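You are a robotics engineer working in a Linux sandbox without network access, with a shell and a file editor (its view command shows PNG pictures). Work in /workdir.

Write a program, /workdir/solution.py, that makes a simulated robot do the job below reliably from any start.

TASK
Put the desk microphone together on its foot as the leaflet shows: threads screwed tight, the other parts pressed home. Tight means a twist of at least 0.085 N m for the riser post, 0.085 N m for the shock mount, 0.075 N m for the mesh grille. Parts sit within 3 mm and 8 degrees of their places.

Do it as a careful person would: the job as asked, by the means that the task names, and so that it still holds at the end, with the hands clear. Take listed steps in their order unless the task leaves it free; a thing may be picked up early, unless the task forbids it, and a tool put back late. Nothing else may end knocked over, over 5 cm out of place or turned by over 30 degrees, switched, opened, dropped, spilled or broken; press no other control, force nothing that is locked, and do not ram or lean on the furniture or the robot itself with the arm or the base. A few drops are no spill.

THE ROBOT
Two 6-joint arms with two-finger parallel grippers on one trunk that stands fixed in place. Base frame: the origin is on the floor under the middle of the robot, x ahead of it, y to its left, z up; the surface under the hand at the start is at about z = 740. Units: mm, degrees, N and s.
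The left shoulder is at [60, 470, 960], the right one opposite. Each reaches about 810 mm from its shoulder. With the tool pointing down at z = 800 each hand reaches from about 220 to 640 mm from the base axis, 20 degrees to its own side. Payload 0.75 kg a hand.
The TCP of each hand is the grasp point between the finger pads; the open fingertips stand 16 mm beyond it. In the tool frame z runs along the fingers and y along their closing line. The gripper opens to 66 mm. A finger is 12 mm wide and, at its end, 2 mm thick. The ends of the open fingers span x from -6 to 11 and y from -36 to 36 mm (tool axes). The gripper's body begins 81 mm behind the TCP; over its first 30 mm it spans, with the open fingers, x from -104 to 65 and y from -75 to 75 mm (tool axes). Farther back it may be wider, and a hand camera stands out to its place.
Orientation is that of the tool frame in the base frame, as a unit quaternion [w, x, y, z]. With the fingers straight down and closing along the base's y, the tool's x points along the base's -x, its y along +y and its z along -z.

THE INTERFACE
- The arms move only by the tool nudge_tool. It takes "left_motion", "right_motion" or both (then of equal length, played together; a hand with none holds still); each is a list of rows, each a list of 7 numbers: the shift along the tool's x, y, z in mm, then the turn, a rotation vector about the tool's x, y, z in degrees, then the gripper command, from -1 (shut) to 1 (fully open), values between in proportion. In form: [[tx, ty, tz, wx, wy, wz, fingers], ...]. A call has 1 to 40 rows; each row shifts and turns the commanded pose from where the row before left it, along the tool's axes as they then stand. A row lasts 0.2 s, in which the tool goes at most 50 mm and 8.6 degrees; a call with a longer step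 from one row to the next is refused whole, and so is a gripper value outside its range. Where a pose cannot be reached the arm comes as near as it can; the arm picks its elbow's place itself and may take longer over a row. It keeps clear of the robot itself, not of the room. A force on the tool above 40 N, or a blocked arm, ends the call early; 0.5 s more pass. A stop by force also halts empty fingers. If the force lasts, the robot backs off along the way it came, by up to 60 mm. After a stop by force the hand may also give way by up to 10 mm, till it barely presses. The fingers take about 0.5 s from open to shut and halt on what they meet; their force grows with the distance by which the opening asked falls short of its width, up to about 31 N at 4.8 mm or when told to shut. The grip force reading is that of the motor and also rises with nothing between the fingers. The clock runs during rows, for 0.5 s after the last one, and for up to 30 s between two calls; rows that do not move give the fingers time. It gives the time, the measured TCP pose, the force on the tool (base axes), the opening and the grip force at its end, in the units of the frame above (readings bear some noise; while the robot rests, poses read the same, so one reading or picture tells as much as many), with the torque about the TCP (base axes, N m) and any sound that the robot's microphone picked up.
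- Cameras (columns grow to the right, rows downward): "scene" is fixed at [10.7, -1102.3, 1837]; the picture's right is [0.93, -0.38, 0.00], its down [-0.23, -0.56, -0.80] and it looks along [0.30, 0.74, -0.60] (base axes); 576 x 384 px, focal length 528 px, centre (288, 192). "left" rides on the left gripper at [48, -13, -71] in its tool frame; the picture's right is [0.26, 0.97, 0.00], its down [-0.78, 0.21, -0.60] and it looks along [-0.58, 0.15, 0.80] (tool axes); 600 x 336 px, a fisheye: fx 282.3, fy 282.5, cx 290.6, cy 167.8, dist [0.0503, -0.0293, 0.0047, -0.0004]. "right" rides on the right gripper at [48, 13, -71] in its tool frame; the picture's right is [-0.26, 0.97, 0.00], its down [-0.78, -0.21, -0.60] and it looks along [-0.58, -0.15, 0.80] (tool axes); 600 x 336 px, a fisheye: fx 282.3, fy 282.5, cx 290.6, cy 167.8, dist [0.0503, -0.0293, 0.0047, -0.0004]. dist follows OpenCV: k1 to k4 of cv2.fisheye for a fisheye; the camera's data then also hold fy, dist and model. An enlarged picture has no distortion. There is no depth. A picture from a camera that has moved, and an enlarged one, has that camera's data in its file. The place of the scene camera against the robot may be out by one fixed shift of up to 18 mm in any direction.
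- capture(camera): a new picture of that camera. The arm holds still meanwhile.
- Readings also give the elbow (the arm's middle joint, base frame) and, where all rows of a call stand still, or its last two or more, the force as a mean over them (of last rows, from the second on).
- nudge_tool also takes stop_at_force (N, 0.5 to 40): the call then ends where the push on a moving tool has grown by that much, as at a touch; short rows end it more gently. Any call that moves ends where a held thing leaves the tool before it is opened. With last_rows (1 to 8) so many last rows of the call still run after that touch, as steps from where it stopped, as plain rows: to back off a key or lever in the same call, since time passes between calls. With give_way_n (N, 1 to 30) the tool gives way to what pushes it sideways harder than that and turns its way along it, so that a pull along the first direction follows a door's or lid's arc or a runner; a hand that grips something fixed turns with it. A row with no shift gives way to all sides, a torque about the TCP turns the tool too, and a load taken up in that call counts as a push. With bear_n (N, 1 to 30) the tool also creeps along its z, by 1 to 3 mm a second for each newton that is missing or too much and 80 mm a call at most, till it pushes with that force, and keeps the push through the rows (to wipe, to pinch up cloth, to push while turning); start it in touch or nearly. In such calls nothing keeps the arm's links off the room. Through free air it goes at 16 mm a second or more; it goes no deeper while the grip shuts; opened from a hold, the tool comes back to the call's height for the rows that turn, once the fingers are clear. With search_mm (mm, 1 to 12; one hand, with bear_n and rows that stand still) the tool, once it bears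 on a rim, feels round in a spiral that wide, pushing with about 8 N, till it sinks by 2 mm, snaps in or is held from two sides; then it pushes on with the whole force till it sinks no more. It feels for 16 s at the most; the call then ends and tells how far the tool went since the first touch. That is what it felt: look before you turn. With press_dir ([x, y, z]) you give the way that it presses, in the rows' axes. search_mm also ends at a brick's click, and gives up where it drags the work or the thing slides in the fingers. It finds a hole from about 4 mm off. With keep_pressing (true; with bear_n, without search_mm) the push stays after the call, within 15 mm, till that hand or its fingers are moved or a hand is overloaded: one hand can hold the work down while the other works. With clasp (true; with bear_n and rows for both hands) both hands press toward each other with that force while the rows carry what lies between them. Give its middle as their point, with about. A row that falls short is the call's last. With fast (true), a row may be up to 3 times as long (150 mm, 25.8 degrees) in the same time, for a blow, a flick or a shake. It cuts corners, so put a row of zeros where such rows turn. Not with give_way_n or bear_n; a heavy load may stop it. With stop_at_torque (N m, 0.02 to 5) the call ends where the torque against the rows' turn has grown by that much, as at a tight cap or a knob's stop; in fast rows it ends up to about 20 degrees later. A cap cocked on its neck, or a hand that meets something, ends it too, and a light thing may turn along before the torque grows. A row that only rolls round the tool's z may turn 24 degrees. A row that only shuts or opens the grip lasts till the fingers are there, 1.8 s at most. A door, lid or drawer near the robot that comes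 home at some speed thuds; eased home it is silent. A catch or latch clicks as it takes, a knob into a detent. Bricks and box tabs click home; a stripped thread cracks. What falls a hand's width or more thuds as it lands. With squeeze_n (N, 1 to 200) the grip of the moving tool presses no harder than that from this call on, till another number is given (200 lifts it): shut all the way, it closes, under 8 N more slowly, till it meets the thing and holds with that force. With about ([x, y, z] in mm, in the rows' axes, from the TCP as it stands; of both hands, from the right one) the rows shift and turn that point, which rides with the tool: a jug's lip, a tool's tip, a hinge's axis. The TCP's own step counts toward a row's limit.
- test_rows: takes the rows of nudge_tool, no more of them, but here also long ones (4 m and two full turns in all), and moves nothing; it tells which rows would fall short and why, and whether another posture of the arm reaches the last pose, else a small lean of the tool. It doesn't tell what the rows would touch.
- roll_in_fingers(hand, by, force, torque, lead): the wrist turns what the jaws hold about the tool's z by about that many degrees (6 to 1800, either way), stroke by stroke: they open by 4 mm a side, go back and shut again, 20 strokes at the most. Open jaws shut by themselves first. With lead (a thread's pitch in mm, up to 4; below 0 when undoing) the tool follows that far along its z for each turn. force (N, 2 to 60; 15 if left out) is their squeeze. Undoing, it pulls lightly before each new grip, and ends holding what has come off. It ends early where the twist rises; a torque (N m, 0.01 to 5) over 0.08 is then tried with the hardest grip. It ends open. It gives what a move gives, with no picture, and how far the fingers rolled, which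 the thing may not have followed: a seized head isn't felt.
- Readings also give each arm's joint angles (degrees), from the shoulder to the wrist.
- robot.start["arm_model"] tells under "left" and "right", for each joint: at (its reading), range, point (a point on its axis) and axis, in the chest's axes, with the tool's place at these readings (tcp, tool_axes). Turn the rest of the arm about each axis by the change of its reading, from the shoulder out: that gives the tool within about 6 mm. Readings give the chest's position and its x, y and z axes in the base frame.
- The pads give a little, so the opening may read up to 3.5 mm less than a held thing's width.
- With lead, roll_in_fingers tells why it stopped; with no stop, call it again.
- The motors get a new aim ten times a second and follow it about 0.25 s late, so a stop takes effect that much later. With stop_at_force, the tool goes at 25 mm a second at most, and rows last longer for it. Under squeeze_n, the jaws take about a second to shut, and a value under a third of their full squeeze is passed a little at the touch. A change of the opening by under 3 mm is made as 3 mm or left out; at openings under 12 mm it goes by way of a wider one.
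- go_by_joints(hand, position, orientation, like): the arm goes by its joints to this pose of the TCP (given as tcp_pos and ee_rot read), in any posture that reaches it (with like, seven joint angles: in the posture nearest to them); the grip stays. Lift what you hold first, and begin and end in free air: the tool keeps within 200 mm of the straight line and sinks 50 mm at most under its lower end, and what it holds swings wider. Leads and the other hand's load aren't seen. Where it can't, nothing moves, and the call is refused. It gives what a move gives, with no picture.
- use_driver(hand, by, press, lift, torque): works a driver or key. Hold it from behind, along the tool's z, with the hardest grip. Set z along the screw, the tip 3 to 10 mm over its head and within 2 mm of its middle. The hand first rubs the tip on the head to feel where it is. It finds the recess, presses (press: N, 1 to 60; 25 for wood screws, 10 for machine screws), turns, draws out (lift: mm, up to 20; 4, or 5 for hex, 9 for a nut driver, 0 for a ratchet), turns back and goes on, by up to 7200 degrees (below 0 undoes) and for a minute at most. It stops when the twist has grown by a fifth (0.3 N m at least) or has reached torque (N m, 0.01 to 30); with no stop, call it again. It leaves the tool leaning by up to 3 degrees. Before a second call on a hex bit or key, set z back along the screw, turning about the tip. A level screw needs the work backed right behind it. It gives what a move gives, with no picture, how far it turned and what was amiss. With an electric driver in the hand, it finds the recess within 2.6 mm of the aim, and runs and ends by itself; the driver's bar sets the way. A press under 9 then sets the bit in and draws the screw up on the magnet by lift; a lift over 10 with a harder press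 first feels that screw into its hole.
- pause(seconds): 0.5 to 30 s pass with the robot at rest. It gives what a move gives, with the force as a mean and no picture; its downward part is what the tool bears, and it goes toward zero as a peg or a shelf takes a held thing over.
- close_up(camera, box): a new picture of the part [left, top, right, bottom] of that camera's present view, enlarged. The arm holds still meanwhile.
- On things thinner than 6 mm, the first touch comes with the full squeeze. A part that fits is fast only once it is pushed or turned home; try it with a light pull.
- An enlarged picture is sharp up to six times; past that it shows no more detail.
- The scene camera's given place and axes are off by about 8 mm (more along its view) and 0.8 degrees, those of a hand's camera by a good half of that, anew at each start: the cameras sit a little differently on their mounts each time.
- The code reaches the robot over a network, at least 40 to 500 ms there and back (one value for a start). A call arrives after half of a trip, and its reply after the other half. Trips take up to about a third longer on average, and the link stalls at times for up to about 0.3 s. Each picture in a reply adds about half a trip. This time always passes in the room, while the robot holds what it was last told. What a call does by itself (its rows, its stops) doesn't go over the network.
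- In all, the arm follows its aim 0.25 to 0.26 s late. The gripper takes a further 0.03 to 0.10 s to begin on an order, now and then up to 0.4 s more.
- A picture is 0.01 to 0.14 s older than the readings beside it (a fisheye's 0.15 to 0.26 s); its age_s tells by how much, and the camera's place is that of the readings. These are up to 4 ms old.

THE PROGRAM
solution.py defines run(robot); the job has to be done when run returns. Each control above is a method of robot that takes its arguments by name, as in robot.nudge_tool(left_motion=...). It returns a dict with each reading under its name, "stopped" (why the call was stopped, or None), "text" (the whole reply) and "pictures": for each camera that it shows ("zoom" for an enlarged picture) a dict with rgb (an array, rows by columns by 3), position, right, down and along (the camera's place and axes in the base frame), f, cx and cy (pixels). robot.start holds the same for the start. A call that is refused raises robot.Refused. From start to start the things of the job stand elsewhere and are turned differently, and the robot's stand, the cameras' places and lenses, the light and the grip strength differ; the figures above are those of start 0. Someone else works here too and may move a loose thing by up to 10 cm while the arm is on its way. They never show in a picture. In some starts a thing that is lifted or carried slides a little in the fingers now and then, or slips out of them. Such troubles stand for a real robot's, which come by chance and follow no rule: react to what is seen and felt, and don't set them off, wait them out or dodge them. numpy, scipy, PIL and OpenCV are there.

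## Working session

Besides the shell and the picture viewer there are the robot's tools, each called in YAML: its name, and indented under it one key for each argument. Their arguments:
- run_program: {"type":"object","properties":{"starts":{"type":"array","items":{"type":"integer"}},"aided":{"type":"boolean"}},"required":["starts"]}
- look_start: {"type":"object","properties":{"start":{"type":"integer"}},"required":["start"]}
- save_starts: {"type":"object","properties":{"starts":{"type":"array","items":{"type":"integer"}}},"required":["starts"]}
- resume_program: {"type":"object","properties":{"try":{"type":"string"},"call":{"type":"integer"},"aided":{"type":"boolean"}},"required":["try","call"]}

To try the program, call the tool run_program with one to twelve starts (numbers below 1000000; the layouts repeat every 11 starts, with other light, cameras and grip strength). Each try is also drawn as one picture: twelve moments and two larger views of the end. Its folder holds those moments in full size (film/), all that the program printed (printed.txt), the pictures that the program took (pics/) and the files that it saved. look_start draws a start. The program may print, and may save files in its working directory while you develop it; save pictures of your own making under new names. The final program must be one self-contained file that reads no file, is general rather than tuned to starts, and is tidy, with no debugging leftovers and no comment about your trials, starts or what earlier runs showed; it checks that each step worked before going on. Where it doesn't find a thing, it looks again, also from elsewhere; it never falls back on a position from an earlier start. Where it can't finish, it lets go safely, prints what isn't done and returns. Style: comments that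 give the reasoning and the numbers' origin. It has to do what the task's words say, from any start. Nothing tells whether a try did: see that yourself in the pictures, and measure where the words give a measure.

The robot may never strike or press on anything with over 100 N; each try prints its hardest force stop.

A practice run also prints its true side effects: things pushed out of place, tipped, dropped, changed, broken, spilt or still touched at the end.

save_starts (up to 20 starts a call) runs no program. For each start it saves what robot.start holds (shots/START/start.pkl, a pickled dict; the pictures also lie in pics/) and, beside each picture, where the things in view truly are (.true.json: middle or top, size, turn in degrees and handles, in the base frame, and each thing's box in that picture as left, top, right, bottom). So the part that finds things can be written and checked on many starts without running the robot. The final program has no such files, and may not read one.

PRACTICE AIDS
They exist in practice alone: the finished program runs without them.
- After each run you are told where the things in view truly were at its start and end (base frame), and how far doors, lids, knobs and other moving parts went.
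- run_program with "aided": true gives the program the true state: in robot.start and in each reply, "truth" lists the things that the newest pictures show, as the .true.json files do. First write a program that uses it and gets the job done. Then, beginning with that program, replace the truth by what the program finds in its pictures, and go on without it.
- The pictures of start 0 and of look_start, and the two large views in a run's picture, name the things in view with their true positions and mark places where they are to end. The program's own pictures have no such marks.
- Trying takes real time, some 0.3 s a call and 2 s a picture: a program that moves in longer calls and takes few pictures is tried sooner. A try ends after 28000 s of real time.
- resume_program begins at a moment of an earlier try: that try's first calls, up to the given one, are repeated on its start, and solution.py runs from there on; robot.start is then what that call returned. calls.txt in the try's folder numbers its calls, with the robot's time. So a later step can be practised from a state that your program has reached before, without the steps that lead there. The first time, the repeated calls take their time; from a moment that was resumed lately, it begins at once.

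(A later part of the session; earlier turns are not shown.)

```bash
cd /workdir; ls -R runs | head -60; cat runs/002_start6/calls.txt; head -c 1500 runs/002_start6/printed.txt; python3 -c "
from PIL import Image
import glob
fs=sorted(glob.glob('runs/002_start6/pics/*zoom*.png'));print(fs)
ims=[Image.open(f) for f in fs]
m=Image.new('RGB',(576*3,384*3))
for i,im in enumerate(ims): m.paste(im,((i//3)*576,(i%3)*384))
m.save('m.png')
"
```

```text
runs:
002_start6

runs/002_start6:
calls.txt
film
film.png
pics
printed.txt
solution.py

runs/002_start6/film:
00_0s.png
01_0s.png
02_0s.png
03_0s.png
04_0s.png
05_0s.png
06_1s.png
07_1s.png
08_1s.png
09_1s.png
10_1s.png
11_1s.png

runs/002_start6/pics:
000_left.json
000_left.png
000_right.json
000_right.png
000_scene.json
000_scene.png
001_zoom.json
001_zoom.png
002_zoom.json
002_zoom.png
003_zoom.json
003_zoom.png
004_zoom.json
004_zoom.png
005_zoom.json
005_zoom.png
006_zoom.json
006_zoom.png
007_zoom.json
007_zoom.png
008_zoom.json
008_zoom.png
1 0.1 s close_up
2 0.2 s close_up
3 0.4 s close_up
4 0.5 s close_up
5 0.7 s close_up
6 0.8 s close_up
7 0.9 s close_up
8 1.1 s close_up
['stopped', 'text', 'time_s', 'left_tcp_pos', 'left_ee_rot', 'left_force', 'left_ft_torque', 'left_gripper_width', 'left_finger_force', 'left_joint angles', 'left_elbow', 'right_tcp_pos', 'right_ee_rot', 'right_force', 'right_ft_torque', 'right_gripper_width', 'right_finger_force', 'right_joint angles', 'right_elbow', 'chest position', 'chest axes', 'truth', 'pictures', 'arm_model']
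[{'name': 'stand foot', 'centre': [442.0, 11.0, 763.0], 'size': [130.0, 130.0, 32.0], 'yaw': -5.0, 'tilt': 7, 'foot_top_z': [739.0, 787.0]}, {'name': 'riser post', 'centre': [520.0, -171.0, 758.0], 'size': [20.0, 20.0, 52.0], 'yaw': 107.0, 'tilt': 90, 'foot_top_z': [746.0, 769.0]}, {'name': 'shock mount', 'centre': [483.0, 160.0, 767.0], 'size': [58.0, 58.0, 38.0], 'yaw': 145.0, 'tilt': 0, 'foot_top_z': [748.0, 786.0]}, {'name': 'microphone body', 'centre': [644.0, 7.0, 767.0], 'size': [38.0, 38.0, 70.0], 'yaw': -147.0, 'tilt': 90, 'foot_top_z': [745.0, 788.0]}, {'name': 'microphone capsule', 'centre': [577.0, -209.0, 763.0], 'size': [26.0, 26.0, 31.0], 'yaw': -11.0, 'tilt': 0, 'foot_top_z': [748.0, 779.0]}, {'name': 'mesh grille', 'centre': [447.0, -274.0, 768.0], 'size': [40.0, 40.0, 52.0], 'yaw': 120.0, 'tilt': 90, 'foot_top_z': [744.0, 791.0]}, {'name': 'foam windscreen', 'centre': [541.0, -337.0, 770.0], 'size': [54.0, 54.0, 60.0], 'yaw': -153.0, 'tilt': 0, 'foot_top_z': [740.0, 800.0]}, {'name': 'pop filter', 'centre': [650.0, -176.0, 765.0], 'size': [76.0, 14.0, 196.0], 'yaw': -1.0, 'tilt':['runs/002_start6/pics/001_zoom.png', 'runs/002_start6/pics/002_zoom.png', 'runs/002_start6/pics/003_zoom.png', 'runs/002_start6/pics/004_zoom.png', 'runs/002_start6/pics/005_zoom.png', 'runs/002_start6/pics/006_zoom.png', 'runs/002_start6/pics/007_zoom.png', 'runs/002_start6/pics/008_zoom.png']
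```

View /workdir/m.png

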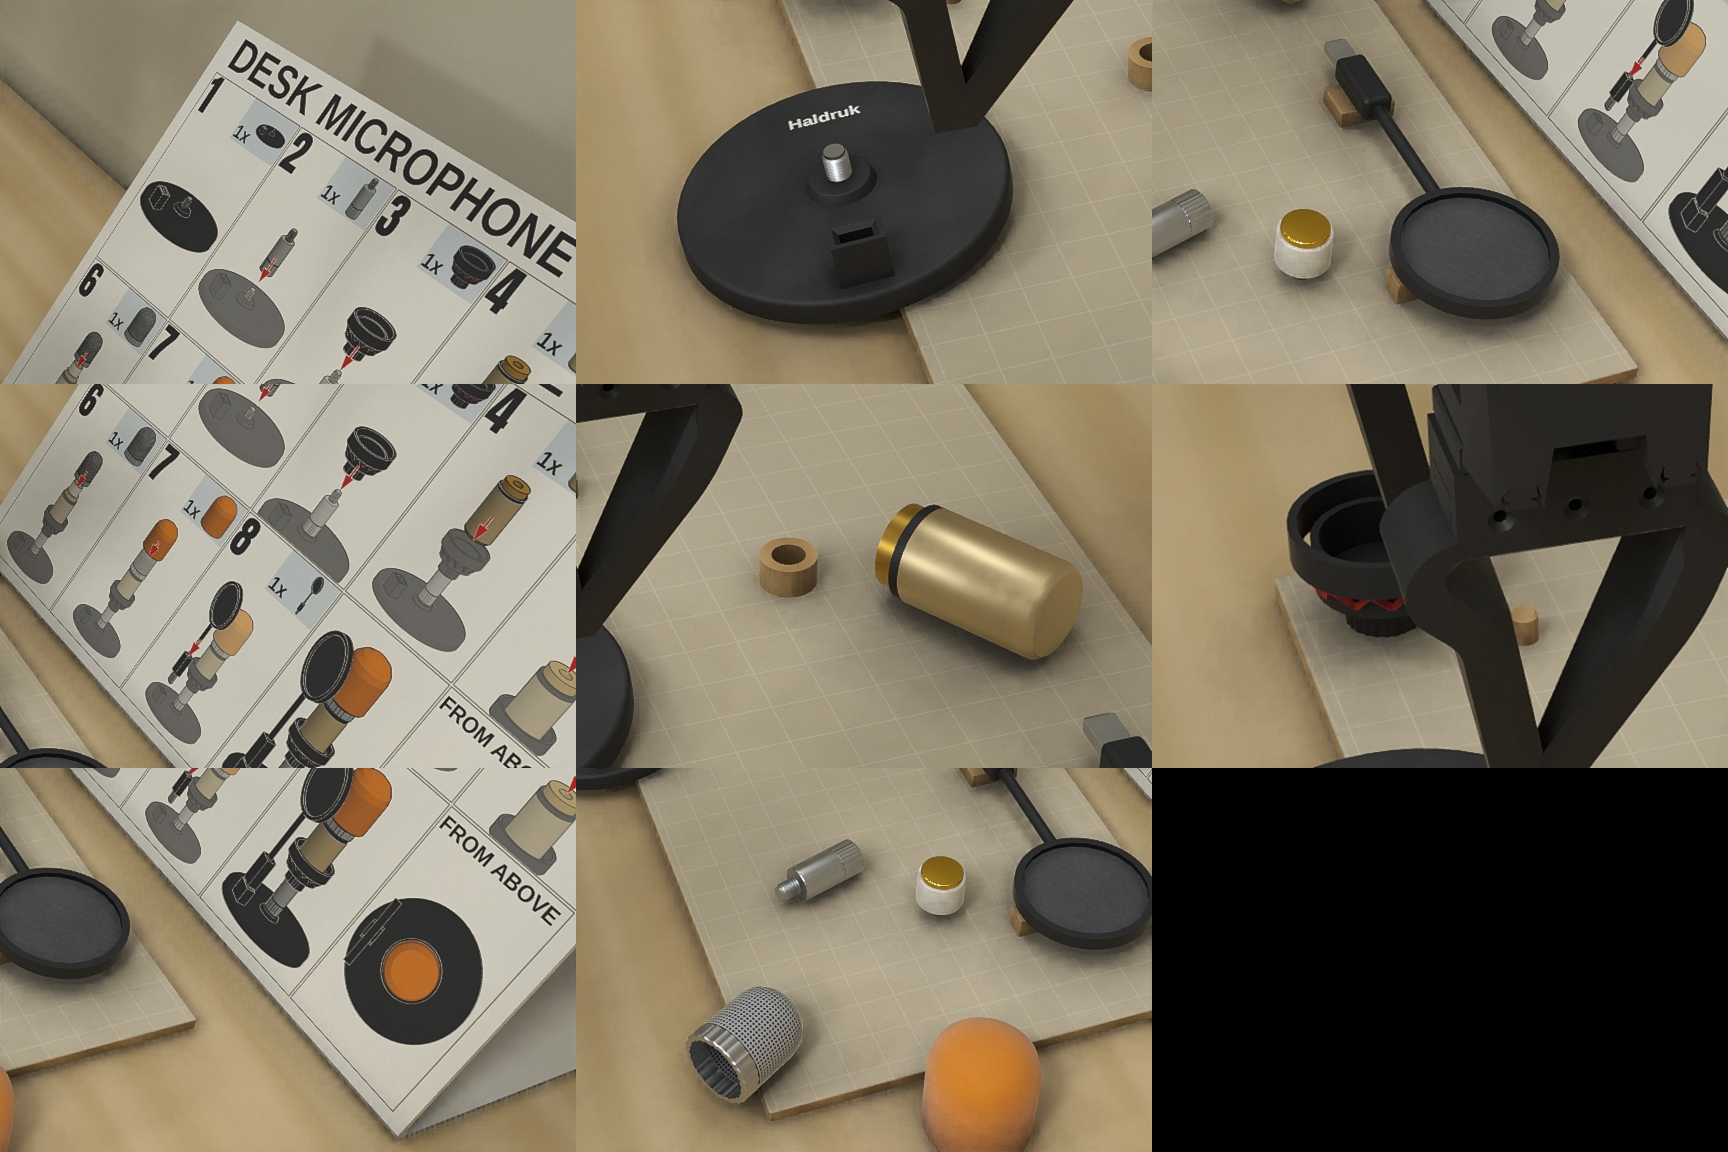

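```bash
cd /workdir; cat > solution.py <<'E'
import numpy as np, json, pickle
def proj(p,X):
    d=np.array(X,float)-p['position']
    z=d@p['along']; return p['cx']+p['f']*(d@p['right'])/z, p['cy']+p['f']*(d@p['down'])/z
def run(robot):
    s=robot.start
    p=s['pictures']['scene']
    for t in s['truth']:
        u,v=proj(p,t['centre'])
        w=48 if t['name'] not in('pop filter',) else 60
        if 'board' in t['name']: continue
        r=robot.close_up(camera='scene',box=[int(u-w),int(v-w*2/3),int(u+w),int(v+w*2/3)])
        print(t['name'],u,v)
    r=robot.close_up(camera='scene',box=[140,20,260,100])
    print(r['text'])
E
cat > mont.py <<'E'
import sys,glob
from PIL import Image, ImageDraw
# mont.py cols scale files...
cols=int(sys.argv[1]); sc=float(sys.argv[2]); fs=sys.argv[3:]
ims=[Image.open(f).convert('RGB') for f in fs]
W=int(max(i.size[0] for i in ims)*sc); H=int(max(i.size[1] for i in ims)*sc)
m=Image.new('RGB',(W*cols,H*((len(ims)+cols-1)//cols)))
for i,im in enumerate(ims):
    im=im.resize((int(im.size[0]*sc),int(im.size[1]*sc)),Image.LANCZOS)
    ImageDraw.Draw(im).text((2,2),fs[i].split('/')[-1][:-4],fill=(255,255,0))
    m.paste(im,((i%cols)*W,(i//cols)*H))
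m.save('m.png')
E
```

```text
(no output)
```

run_program:
  starts: [10]
  aided: true

```text
start 10: the program ran to its end; ended at 1 s after 9 calls; force stops 0; side effects: none; picture: runs/003_start10/film.png
truly, at the start (base frame, mm): stand foot middle [529.0, -27.0, 764.0], turned -91.0 degrees; riser post middle [489.0, 131.0, 758.0], turned 111.0 degrees; shock mount middle [510.0, 216.0, 767.0], turned -111.0 degrees; microphone body middle [592.0, 183.0, 767.0], turned -78.0 degrees; microphone capsule middle [426.0, -140.0, 753.0], turned 90.0 degrees; mesh grille middle [522.0, -170.0, 768.0], turned -92.0 degrees; foam windscreen middle [487.0, -254.0, 778.0], turned -111.0 degrees; pop filter middle [645.0, -147.0, 765.0], turned -1.0 degrees; beige project board middle [569.0, -28.0, 750.0], turned -91.0 degrees
truly, at the end (base frame, mm): stand foot middle [529.0, -27.0, 764.0], turned -91.0 degrees; riser post middle [489.0, 131.0, 758.0], turned 111.0 degrees; shock mount middle [510.0, 216.0, 767.0], turned -111.0 degrees; microphone body middle [592.0, 183.0, 767.0], turned -78.0 degrees; microphone capsule middle [426.0, -140.0, 753.0], turned 90.0 degrees; mesh grille middle [522.0, -170.0, 768.0], turned -92.0 degrees; foam windscreen middle [487.0, -254.0, 778.0], turned -111.0 degrees; pop filter middle [645.0, -147.0, 765.0], turned -1.0 degrees; beige project board middle [569.0, -28.0, 750.0], turned -91.0 degrees
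stand foot 288.3619580828907 225.48487409916123
riser post 257.8307297135256 297.8754381105628
shock mount 211.61439058970734 328.2518488343318
microphone body 181.00822211318066 289.98791229391713
microphone capsule 369.31191190028517 213.49181589305996
mesh grille 329.75875430635597 182.05639175769647
foam windscreen 365.2590682069363 161.377357335005
pop filter 268.50233577236565 170.2666375394507
4.80 times; it has an f, cx and cy of its own
```

```bash
cd /workdir; python3 mont.py 3 1 runs/003*/pics/*zoom.png
```

```text
(no output)
```

View /workdir/m.png

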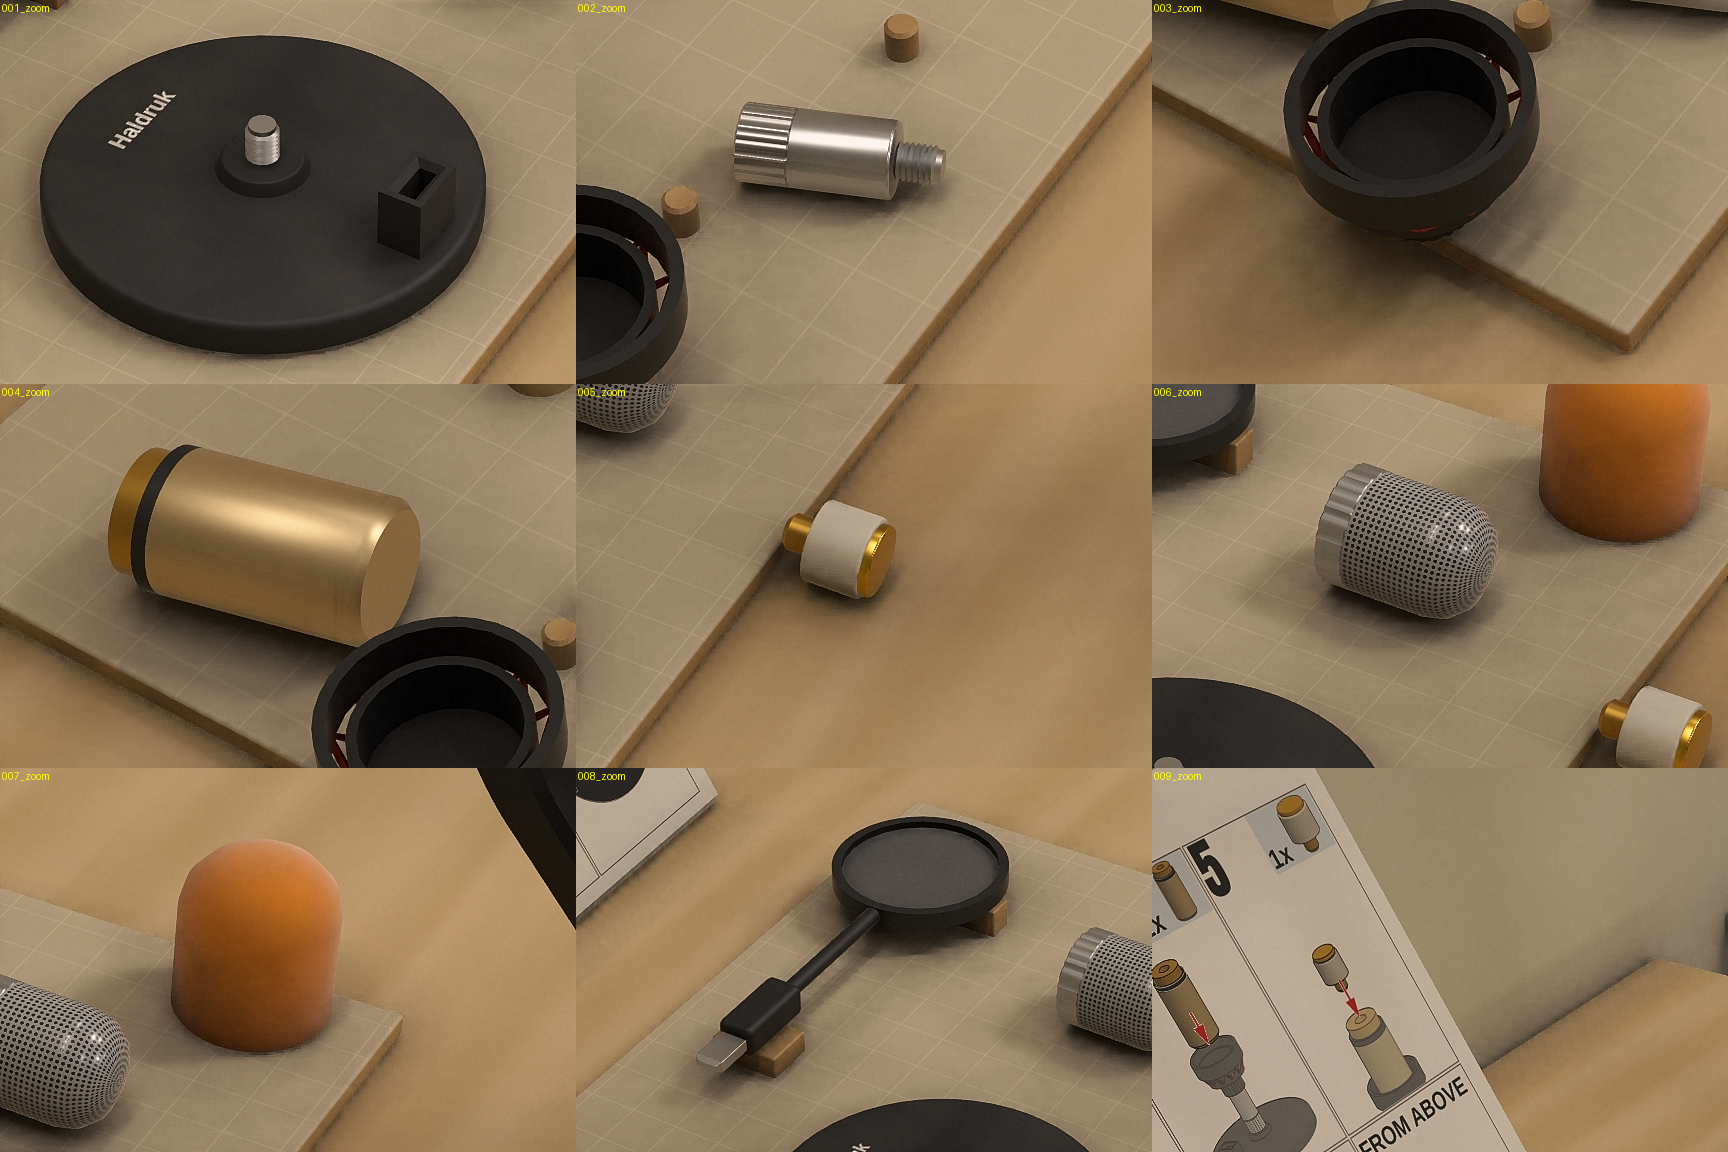

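```bash
mkdir -p /workdir/dev; cd /workdir; cat > dev/lib0.py <<'E'
import numpy as np, pickle, time
from scipy.spatial.transform import Rotation as Rot
def quat2R(q): return Rot.from_quat([q[1],q[2],q[3],q[0]]).as_matrix()
def R2quat(R):
    q=Rot.from_matrix(R).as_quat(); return [float(q[3]),float(q[0]),float(q[1]),float(q[2])]
def rv(v): return Rot.from_rotvec(np.radians(v)).as_matrix()
def logR(R): return np.degrees(Rot.from_matrix(R).as_rotvec())
DOWN=np.diag([-1.,1,-1])
class Log:
    def __init__(s,robot):
        s.r=robot; s.start=robot.start; s.Refused=robot.Refused; s.log=[('start',{},s.strip(robot.start))]
    def strip(s,r):
        o={k:v for k,v in r.items() if k!='pictures'}
        o['pictures']={c:{k:v for k,v in p.items() if k!='rgb'} for c,p in r.get('pictures',{}).items()}
        return o
    def __getattr__(s,n):
        f=getattr(s.r,n)
        def g(**kw):
            r=f(**kw); s.log.append((n,kw,s.strip(r))); return r
        return g
    def save(s): pickle.dump(s.log,open('log.pkl','wb'))
class Arm:
    def __init__(s,robot,side):
        s.robot=robot; s.side=side; s.read(robot.start); s.cp=s.p.copy(); s.cR=s.R.copy(); s.g=1.
    def read(s,r):
        s.p=np.array(r[s.side+'_tcp_pos']); s.R=quat2R(r[s.side+'_ee_rot']); s.q=np.array(r[s.side+'_joint angles']); s.F=np.array(r[s.side+'_force']); s.last=r
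    def rows(s,p,R,step=25,turn=6):
        n=int(max(1,np.ceil(np.linalg.norm(p-s.cp)/step),np.ceil(np.linalg.norm(logR(s.cR.T@R))/turn)))
        w=logR(s.cR.T@R)/n; d=(p-s.cp)/n; rows=[]; C=s.cR
        for i in range(n):
            rows.append([*map(float,C.T@d),*map(float,w),s.g]); C=C@rv(w)
        return rows
    def go(s,p,R=None,step=25,turn=6,**kw):
        p=np.array(p,float); R=s.cR if R is None else R
        r=s.robot.nudge_tool(**{s.side+'_motion':s.rows(p,R,step,turn)},**kw); s.cp=p; s.cR=R; s.read(r)
        print(s.side,'t',r['time_s'],'cmd',p.round(1),'err',(s.p-p).round(1),logR(s.R@R.T).round(1),'F',s.F,'q',s.q,r['stopped'])
        return r
E
cat > dev/e1.py <<'E'
def run(robot):
    robot=Log(robot)
    try:
        L=Arm(robot,'left')
        r=L.go(L.cp); print(r['text'], r['pictures'].keys())
        for i in range(2): L.go(L.cp)
        L.go([450,250,900],DOWN)
        for i in range(2): L.go(L.cp)
        for i in range(8): L.go(L.cp+[1,0,0])
        for i in range(8): L.go(L.cp+[-1,0,0])
        for i in range(8): L.go(L.cp+[0,0,1])
        for i in range(8): L.go(L.cp+[0,0,-1])
        r=robot.capture(camera='left'); print(r['text'])
        r=robot.close_up(camera='left',box=[0,0,600,336]); print(r['text'],{k:(v.shape if k=='rgb' else v) for k,v in r['pictures']['zoom'].items()})
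        r=robot.close_up(camera='left',box=[150,84,450,252]); print(r['text'],{k:(v.shape if k=='rgb' else v) for k,v in r['pictures']['zoom'].items()})
        r=robot.close_up(camera='left',box=[100,20,300,220]); print(r['text'],{k:(v.shape if k=='rgb' else v) for k,v in r['pictures']['zoom'].items()})
        L.g=-1; r=L.go(L.cp); print(r['text'])
        r=robot.capture(camera='left')
        r=robot.close_up(camera='left',box=[200,40,400,152])
        r=robot.pause(seconds=1); print(r['text'])
        r=robot.test_rows(left_motion=[[-200,0,0,0,0,0,1]]); print(r['text'])
        r=robot.go_by_joints(hand='left',position=[400,200,900],orientation=R2quat(DOWN)); print(r['text'])
        L.read(r); L.cp=np.array([400,200,900.]); L.go(L.cp);L.go(L.cp+[0,0,20])
        r=robot.capture(camera='scene')
    finally: robot.save()
E
cat dev/lib0.py dev/e1.py > solution.py
```

```text
(no output)
```

run_program:
  starts: [10]

```text
start 10: the program ran to its end; ended at 38 s after 51 calls; force stops 0; side effects: none; picture: runs/004_start10/film.png
truly, at the start (base frame, mm): stand foot middle [529.0, -27.0, 764.0], turned -91.0 degrees; riser post middle [489.0, 131.0, 758.0], turned 111.0 degrees; shock mount middle [510.0, 216.0, 767.0], turned -111.0 degrees; microphone body middle [592.0, 183.0, 767.0], turned -78.0 degrees; microphone capsule middle [426.0, -140.0, 753.0], turned 90.0 degrees; mesh grille middle [522.0, -170.0, 768.0], turned -92.0 degrees; foam windscreen middle [487.0, -254.0, 778.0], turned -111.0 degrees; pop filter middle [645.0, -147.0, 765.0], turned -1.0 degrees; beige project board middle [569.0, -28.0, 750.0], turned -91.0 degrees
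truly, at the end (base frame, mm): stand foot middle [529.0, -27.0, 764.0], turned -91.0 degrees; riser post middle [489.0, 131.0, 758.0], turned 111.0 degrees; shock mount middle [510.0, 216.0, 767.0], turned -111.0 degrees; microphone body middle [592.0, 183.0, 767.0], turned -78.0 degrees; microphone capsule middle [426.0, -140.0, 753.0], turned 90.0 degrees; mesh grille middle [522.0, -170.0, 768.0], turned -92.0 degrees; foam windscreen middle [487.0, -254.0, 778.0], turned -111.0 degrees; pop filter middle [645.0, -147.0, 765.0], turned -1.0 degrees; beige project board middle [569.0, -28.0, 750.0], turned -91.0 degrees
1]
left_elbow: [211.0, 384.9, 1211.9]
right_tcp_pos: [366.7, -201.4, 1037.3]
right_ee_rot: [-0.005, -0.001, 1.0, -0.006]
right_force: [-0.3, 0.1, -0.7]
right_mean force: [-0.01, -0.31, -0.17]
right_ft_torque: [0.04, 0.03, 0.01]
right_gripper_width: 65.9
right_finger_force: 0.0
right_joint angles: [41.3, 10.0, 0.0, 81.5, -0.1, 89.4, 41.1]
right_elbow: [142.9, -397.0, 1244.9]
left joints allow a turn about the tool's z of: [200.0, -140.0]
chest position: [0.0, 0.1, 960.0]
chest axes: [[1.0, 0.0, 0.0], [0.0, 1.0, 0.0], [0.0, 0.0, 1.0]]
time_s: 35.1
left_tcp_pos: [449.6, 248.3, 896.9]
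left_ee_rot: [-0.007, -0.001, 1.0, -0.002]
left_force: [1.6, -1.1, 1.1]
left_mean force: [1.59, -0.92, -0.11]
left_ft_torque: [0.08, 0.0, -0.01]
left_gripper_width: 0.0
left_finger_force: 23.0
left_joint angles: [29.3, 23.3, 0.0, 89.3, 0.7, 67.9, 29.1]
left_elbow: [211.0, 384.9, 1211.9]
right_tcp_pos: [366.6, -201.4, 1037.2]
right_ee_rot: [-0.005, -0.001, 1.0, -0.006]
right_force: [-0.3, -0.1, 0.2]
right_mean force: [0.11, -0.2, 0.0]
right_ft_torque: [-0.01, -0.02, 0.03]
right_gripper_width: 65.9
right_finger_force: 0.1
right_joint angles: [41.3, 10.0, 0.0, 81.5, -0.1, 89.4, 41.1]
right_elbow: [142.9, -397.0, 1244.9]
chest position: [0.0, 0.1, 960.0]
chest axes: [[1.0, 0.0, 0.0], [0.0, 1.0, 0.0], [0.0, 0.0, 1.0]]
left hand would fall short: row 1 (row 1: the arm is stretched; short by 44.0 mm and 0.0 degrees; no clear posture reaches the last pose from here; it does with the tool turned by [0.0, -30.0, 1.0] degrees about the base axes)
time_s: 36.2
left_tcp_pos: [399.0, 202.5, 882.6]
left_ee_rot: [-0.017, 0.0, 1.0, 0.011]
left_force: [9.5, -6.6, -0.8]
left_ft_torque: [0.14, 0.24, -0.02]
left_gripper_width: 0.0
left_finger_force: 23.0
left_joint angles: [38.2, 22.7, 0.0, 93.4, 0.2, 66.3, 38.1]
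left_elbow: [194.1, 365.2, 1213.9]
right_tcp_pos: [366.6, -201.4, 1037.2]
right_ee_rot: [-0.005, -0.001, 1.0, -0.006]
right_force: [-0.7, 0.5, 0.4]
right_ft_torque: [0.02, 0.01, -0.01]
right_gripper_width: 65.9
right_finger_force: 0.0
right_joint angles: [41.3, 10.0, 0.0, 81.5, -0.1, 89.4, 41.1]
right_elbow: [142.9, -397.0, 1244.9]
chest position: [0.0, 0.1, 960.0]
chest axes: [[1.0, 0.0, 0.0], [0.0, 1.0, 0.0], [0.0, 0.0, 1.0]]
left t 36.9 cmd [400. 200. 900.] err [ -2.    2.5 -17.3] [1.4 1.9 0. ] F [ 8.5 -7.5 -0.9] q [38.3 22.5  0.  93.6  0.1 66.2 38.2] None
left t 37.7 cmd [400. 200. 920.] err [ -3.1   3.5 -21.9] [1.6 2.2 0. ] F [ 0.2  0.8 -5.2] q [38.3 21.2  0.  92.4  0.1 69.1 38.2] None
```

```bash
cd /workdir; ls runs/004*/ runs/004*/pics; cat runs/004*/printed.txt | grep -v '^right_\|^chest'
```

```text
runs/004_start10/:
calls.txt
film
film.png
log.pkl
pics
printed.txt
solution.py

runs/004_start10/pics:
000_left.json
000_left.png
000_right.json
000_right.png
000_scene.json
000_scene.png
044_left.json
044_left.png
045_zoom.json
045_zoom.png
046_zoom.json
046_zoom.png
047_zoom.json
047_zoom.png
050_left.json
050_left.png
051_zoom.json
051_zoom.png
058_scene.json
058_scene.png
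left t 0.8 cmd [ 281.5   69.4 1059.5] err [ 0.2 -0.1 -0.8] [0. 0. 0.] F [ 2.7 -4.3  2.9] q [61.  21.   0.  61.4  0.1 98.2 60.8] None
time_s: 0.8
left_tcp_pos: [281.7, 69.3, 1058.7]
left_ee_rot: [-0.004, 0.002, 1.0, 0.004]
left_force: [2.7, -4.3, 2.9]
left_mean force: [2.99, -4.99, 2.95]
left_ft_torque: [0.1, 0.03, 0.03]
left_gripper_width: 65.9
left_finger_force: 0.2
left_joint angles: [61.0, 21.0, 0.0, 61.4, 0.1, 98.2, 60.8]
left_elbow: [138.8, 327.1, 1219.0]
left joints allow a turn about the tool's z of: [230.0, -110.0]
left t 1.6 cmd [ 281.5   69.4 1059.5] err [ 0.2 -0.1 -0.9] [0. 0. 0.] F [ 2.  -3.8  1.5] q [61.  21.   0.  61.5  0.1 98.2 60.8] None
left t 2.4 cmd [ 281.5   69.4 1059.5] err [ 0.2  0.  -0.9] [0. 0. 0.] F [ 2.  -3.7  2.3] q [61.  21.   0.  61.5  0.1 98.2 60.8] None
left t 5.3 cmd [450. 250. 900.] err [-0.7 -2.6  6.3] [-0.6 -0.3  0. ] F [ 2.8 -1.2  3.6] q [29.6 21.9  0.  89.6  0.4 67.9 29.4] None
left t 6.1 cmd [450. 250. 900.] err [-0.7 -2.1  5.9] [-0.6 -0.3  0. ] F [ 1.9 -0.7  3.9] q [29.6 21.9  0.  89.7  0.4 67.8 29.3] None
left t 6.9 cmd [450. 250. 900.] err [-0.8 -2.   5.7] [-0.6 -0.3  0. ] F [ 1.1 -0.7  2.9] q [29.6 21.9  0.  89.7  0.4 67.8 29.3] None
left t 7.7 cmd [451. 250. 900.] err [-2.1 -1.7  4. ] [-0.5 -0.2  0. ] F [-4.8  2.2  1.6] q [29.5 22.1  0.  89.7  0.4 67.8 29.3] None
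left t 8.4 cmd [452. 250. 900.] err [-2.2 -0.8  2.8] [-0.3  0.   0. ] F [-8.4  4.6 -0.6] q [29.3 22.3  0.  89.7  0.4 67.8 29.1] None
left t 9.2 cmd [453. 250. 900.] err [-2.5 -0.7  2.2] [-0.3  0.   0. ] F [-9.7  4.4 -1.1] q [29.3 22.5  0.  89.5  0.4 67.8 29.1] None
left t 10.0 cmd [454. 250. 900.] err [-2.2 -1.2  2.6] [-0.3  0.   0. ] F [-9.4  3.7 -0.9] q [29.3 22.7  0.  89.1  0.4 68.  29.1] None
left t 10.8 cmd [455. 250. 900.] err [-2.1 -1.5  1.6] [-0.3  0.   0. ] F [-9.4  4.8 -1.2] q [29.3 23.   0.  88.9  0.4 68.  29.1] None
left t 11.6 cmd [456. 250. 900.] err [-1.7 -1.9  2.7] [-0.3  0.   0. ] F [-10.    4.4  -0.2] q [29.2 23.1  0.  88.4  0.4 68.3 29. ] None
left t 12.3 cmd [457. 250. 900.] err [-2.6 -1.4  2. ] [-0.3  0.1  0. ] F [-8.6  4.9  0.1] q [29.2 23.2  0.  88.4  0.4 68.3 29. ] None
left t 13.1 cmd [458. 250. 900.] err [-1.6 -1.7  2.3] [-0.5  0.   0. ] F [-9.1  5.4 -0.7] q [29.  23.5  0.  87.9  0.4 68.4 28.9] None
left t 13.9 cmd [457. 250. 900.] err [-0.4 -1.7  2.4] [-0.5  0.   0. ] F [-5.9  2.1 -0.4] q [29.  23.5  0.  87.9  0.4 68.4 28.9] None
left t 14.7 cmd [456. 250. 900.] err [ 0.6 -1.6  2.3] [-0.5  0.   0.1] F [ 0.1 -0.7  0.7] q [29.  23.5  0.  87.9  0.4 68.4 28.9] None
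left t 15.4 cmd [455. 250. 900.] err [ 1.5 -1.6  2.2] [-0.5  0.   0.1] F [ 3.4 -0.6  0.9] q [29.  23.5  0.  87.9  0.4 68.4 28.9] None
left t 16.2 cmd [454. 250. 900.] err [ 2.4 -1.5  2.1] [-0.3  0.   0.1] F [ 1.5 -1.7  2.4] q [29.  23.5  0.  87.9  0.5 68.4 28.9] None
left t 17.0 cmd [453. 250. 900.] err [ 1.6 -0.4  0.2] [-0.2  0.5  0.1] F [ 5.1 -1.5  2.8] q [29.  23.5  0.  88.3  0.5 68.4 28.9] None
left t 17.8 cmd [452. 250. 900.] err [ 1.2  0.4 -2. ] [-0.1  0.6  0.1] F [ 5.9 -3.1  1. ] q [29.  23.5  0.  88.7  0.5 68.3 28.9] None
left t 18.6 cmd [451. 250. 900.] err [ 0.9  0.7 -3.1] [-0.1  0.7  0. ] F [ 7.7 -3.4  0.7] q [29.1 23.5  0.  89.   0.5 68.1 28.9] None
left t 19.3 cmd [450. 250. 900.] err [ 0.5  0.5 -4.7] [0.  0.9 0. ] F [ 7.1 -3.8  0.8] q [29.1 23.5  0.  89.3  0.5 68.  28.9] None
left t 20.1 cmd [450. 250. 901.] err [ 0.1  0.  -5.7] [0.  0.9 0. ] F [ 6.  -3.1 -0.8] q [29.2 23.5  0.  89.4  0.5 68.  29. ] None
left t 20.9 cmd [450. 250. 902.] err [ 0.   0.  -6.7] [0.  0.9 0. ] F [ 5.  -1.3 -0.5] q [29.2 23.5  0.  89.4  0.5 68.  29. ] None
left t 21.7 cmd [450. 250. 903.] err [ 0.1  0.  -7.6] [0.  0.9 0. ] F [ 3.4 -2.3 -1.9] q [29.2 23.5  0.  89.4  0.5 68.  29. ] None
left t 22.4 cmd [450. 250. 904.] err [-0.6  0.2 -8.5] [0.1 1.  0. ] F [ 2.6 -0.1 -2.7] q [29.2 23.5  0.  89.4  0.5 68.1 29. ] None
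left t 23.2 cmd [450. 250. 905.] err [-1.1  0.5 -9.3] [0.2 1.3 0. ] F [ 1.1 -0.2 -3.2] q [29.2 23.4  0.  89.4  0.5 68.3 29. ] None
left t 24.0 cmd [450. 250. 906.] err [-1.4  0.8 -9.8] [0.3 1.3 0. ] F [-1.9  1.8 -4.5] q [29.2 23.4  0.  89.3  0.5 68.6 29. ] None
left t 24.8 cmd [450. 250. 907.] err [ -1.3   0.5 -10.6] [0.2 1.3 0. ] F [-0.8 -0.2 -4.2] q [29.3 23.4  0.  89.3  0.5 68.6 29.1] None
left t 25.5 cmd [450. 250. 908.] err [ -1.7   0.6 -11.3] [0.3 1.4 0. ] F [ 1.8 -1.5 -4.6] q [29.3 23.4  0.  89.3  0.5 68.7 29.1] None
left t 26.3 cmd [450. 250. 907.] err [ -1.9   0.6 -10.3] [0.3 1.4 0. ] F [ 0.5 -0.4 -3.1] q [29.3 23.4  0.  89.2  0.5 68.7 29.1] None
left t 27.1 cmd [450. 250. 906.] err [-1.9  0.5 -9.1] [0.3 1.3 0. ] F [ 6.3 -3.3 -1.2] q [29.3 23.4  0.  89.2  0.5 68.7 29.1] None
left t 27.9 cmd [450. 250. 905.] err [-1.9  0.5 -8.1] [0.3 1.3 0. ] F [ 6.2 -3.  -1.1] q [29.3 23.3  0.  89.2  0.5 68.7 29.1] None
left t 28.6 cmd [450. 250. 904.] err [-1.4 -0.2 -7. ] [0.2 1.3 0. ] F [ 3.7 -2.  -0.9] q [29.3 23.3  0.  89.3  0.5 68.5 29.1] None
left t 29.4 cmd [450. 250. 903.] err [-1.4 -0.2 -6. ] [0.1 1.1 0. ] F [ 2.4 -1.8 -1.3] q [29.3 23.3  0.  89.3  0.5 68.5 29.1] None
left t 30.2 cmd [450. 250. 902.] err [-1.1 -0.4 -4.9] [0.1 1.  0. ] F [ 3.  -2.  -0.4] q [29.3 23.3  0.  89.3  0.5 68.4 29.1] None
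left t 31.0 cmd [450. 250. 901.] err [ 0.1 -1.  -3.8] [-0.1  0.7  0. ] F [ 5.6 -3.4  0.4] q [29.3 23.3  0.  89.3  0.5 68.1 29.1] None
left t 31.7 cmd [450. 250. 900.] err [ 0.1 -1.  -2.9] [-0.1  0.7  0. ] F [ 6.6 -1.9  1.2] q [29.4 23.3  0.  89.3  0.5 68.  29.1] None
taken
0.50 times; it has an f, cx and cy of its own {'position': array([403. , 236.2, 968.6]), 'right': array([-0.2567,  0.9665,  0.001 ]), 'down': array([0.7814, 0.207 , 0.5887]), 'along': array([ 0.5688,  0.1518, -0.8084]), 'f': 139.9, 'cx': 299.8, 'cy': 299.8, 'age_s': 0.228, 'rgb': (600, 600, 3)}
1.78 times; it has an f, cx and cy of its own {'position': array([403.1, 236.2, 968.5]), 'right': array([-2.567e-01,  9.665e-01,  7.000e-04]), 'down': array([0.7813, 0.207 , 0.5889]), 'along': array([ 0.569 ,  0.1516, -0.8083]), 'f': 501.4, 'cx': 277.3, 'cy': 299.4, 'age_s': 0.214, 'rgb': (600, 600, 3)}
2.34 times; it has an f, cx and cy of its own {'position': array([403.1, 236.2, 968.5]), 'right': array([-2.567e-01,  9.665e-01,  7.000e-04]), 'down': array([0.7813, 0.2071, 0.5889]), 'along': array([ 0.569 ,  0.1516, -0.8083]), 'f': 659.3, 'cx': 576.1, 'cy': 451.5, 'age_s': 0.224, 'rgb': (600, 600, 3)}
left t 33.4 cmd [450. 250. 900.] err [-0.4 -1.7 -3.2] [-0.2  0.8  0.1] F [ 1.  -1.  -0.5] q [29.4 23.3  0.  89.3  0.7 67.9 29.1] None
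time_s: 33.4
left_tcp_pos: [449.6, 248.3, 896.8]
left_ee_rot: [-0.007, -0.001, 1.0, -0.002]
left_force: [1.0, -1.0, -0.5]
left_mean force: [2.61, -1.57, 0.42]
left_ft_torque: [0.12, 0.04, -0.01]
left_gripper_width: 0.0
left_finger_force: 22.7
left_joint angles: [29.4, 23.3, 0.0, 89.3, 0.7, 67.9, 29.1]
left_elbow: [211.0, 384.9, 1211.9]
left joints allow a turn about the tool's z of: [200.0, -140.0]
time_s: 35.1
left_tcp_pos: [449.6, 248.3, 896.9]
left_ee_rot: [-0.007, -0.001, 1.0, -0.002]
left_force: [1.6, -1.1, 1.1]
left_mean force: [1.59, -0.92, -0.11]
left_ft_torque: [0.08, 0.0, -0.01]
left_gripper_width: 0.0
left_finger_force: 23.0
left_joint angles: [29.3, 23.3, 0.0, 89.3, 0.7, 67.9, 29.1]
left_elbow: [211.0, 384.9, 1211.9]
left hand would fall short: row 1 (row 1: the arm is stretched; short by 44.0 mm and 0.0 degrees; no clear posture reaches the last pose from here; it does with the tool turned by [0.0, -30.0, 1.0] degrees about the base axes)
time_s: 36.2
left_tcp_pos: [399.0, 202.5, 882.6]
left_ee_rot: [-0.017, 0.0, 1.0, 0.011]
left_force: [9.5, -6.6, -0.8]
left_ft_torque: [0.14, 0.24, -0.02]
left_gripper_width: 0.0
left_finger_force: 23.0
left_joint angles: [38.2, 22.7, 0.0, 93.4, 0.2, 66.3, 38.1]
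left_elbow: [194.1, 365.2, 1213.9]
left t 36.9 cmd [400. 200. 900.] err [ -2.    2.5 -17.3] [1.4 1.9 0. ] F [ 8.5 -7.5 -0.9] q [38.3 22.5  0.  93.6  0.1 66.2 38.2] None
left t 37.7 cmd [400. 200. 920.] err [ -3.1   3.5 -21.9] [1.6 2.2 0. ] F [ 0.2  0.8 -5.2] q [38.3 21.2  0.  92.4  0.1 69.1 38.2] None
```

```bash
cd /workdir; python3 mont.py 3 1 runs/004*/pics/04[4-7]*.png runs/004*/pics/05[01]*.png; cat runs/004*/calls.txt | tail -12; ls -la --time-style=full-iso runs/004*/pics/*.png runs/004*/film.png runs/004*/log.pkl
```

```text
40 31.9 s close_up
41 32.0 s close_up
42 32.1 s close_up
43 33.4 s nudge_tool
44 33.4 s capture
45 33.5 s close_up
46 35.1 s pause
47 35.2 s test_rows
48 36.2 s go_by_joints
49 36.9 s nudge_tool
50 37.7 s nudge_tool
51 37.8 s capture
-rw-r--r-- 1 agent agent 1215316 1970-01-01 00:00:00.000000000 +0000 runs/004_start10/film.png
-rw-r--r-- 1 agent agent   92072 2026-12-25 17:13:23.836503662 +0000 runs/004_start10/log.pkl
-rw-r--r-- 1 agent agent  309465 1970-01-01 00:00:00.000000000 +0000 runs/004_start10/pics/000_left.png
-rw-r--r-- 1 agent agent  276034 1970-01-01 00:00:00.000000000 +0000 runs/004_start10/pics/000_right.png
-rw-r--r-- 1 agent agent  332016 1970-01-01 00:00:00.000000000 +0000 runs/004_start10/pics/000_scene.png
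-rw-r--r-- 1 agent agent  306224 1970-01-01 00:00:00.000000000 +0000 runs/004_start10/pics/044_left.png
-rw-r--r-- 1 agent agent  530707 1970-01-01 00:00:00.000000000 +0000 runs/004_start10/pics/045_zoom.png
-rw-r--r-- 1 agent agent  522978 1970-01-01 00:00:00.000000000 +0000 runs/004_start10/pics/046_zoom.png
-rw-r--r-- 1 agent agent  522202 1970-01-01 00:00:00.000000000 +0000 runs/004_start10/pics/047_zoom.png
-rw-r--r-- 1 agent agent  308924 1970-01-01 00:00:00.000000000 +0000 runs/004_start10/pics/050_left.png
-rw-r--r-- 1 agent agent  511044 1970-01-01 00:00:00.000000000 +0000 runs/004_start10/pics/051_zoom.png
-rw-r--r-- 1 agent agent  338166 1970-01-01 00:00:00.000000000 +0000 runs/004_start10/pics/058_scene.png
```

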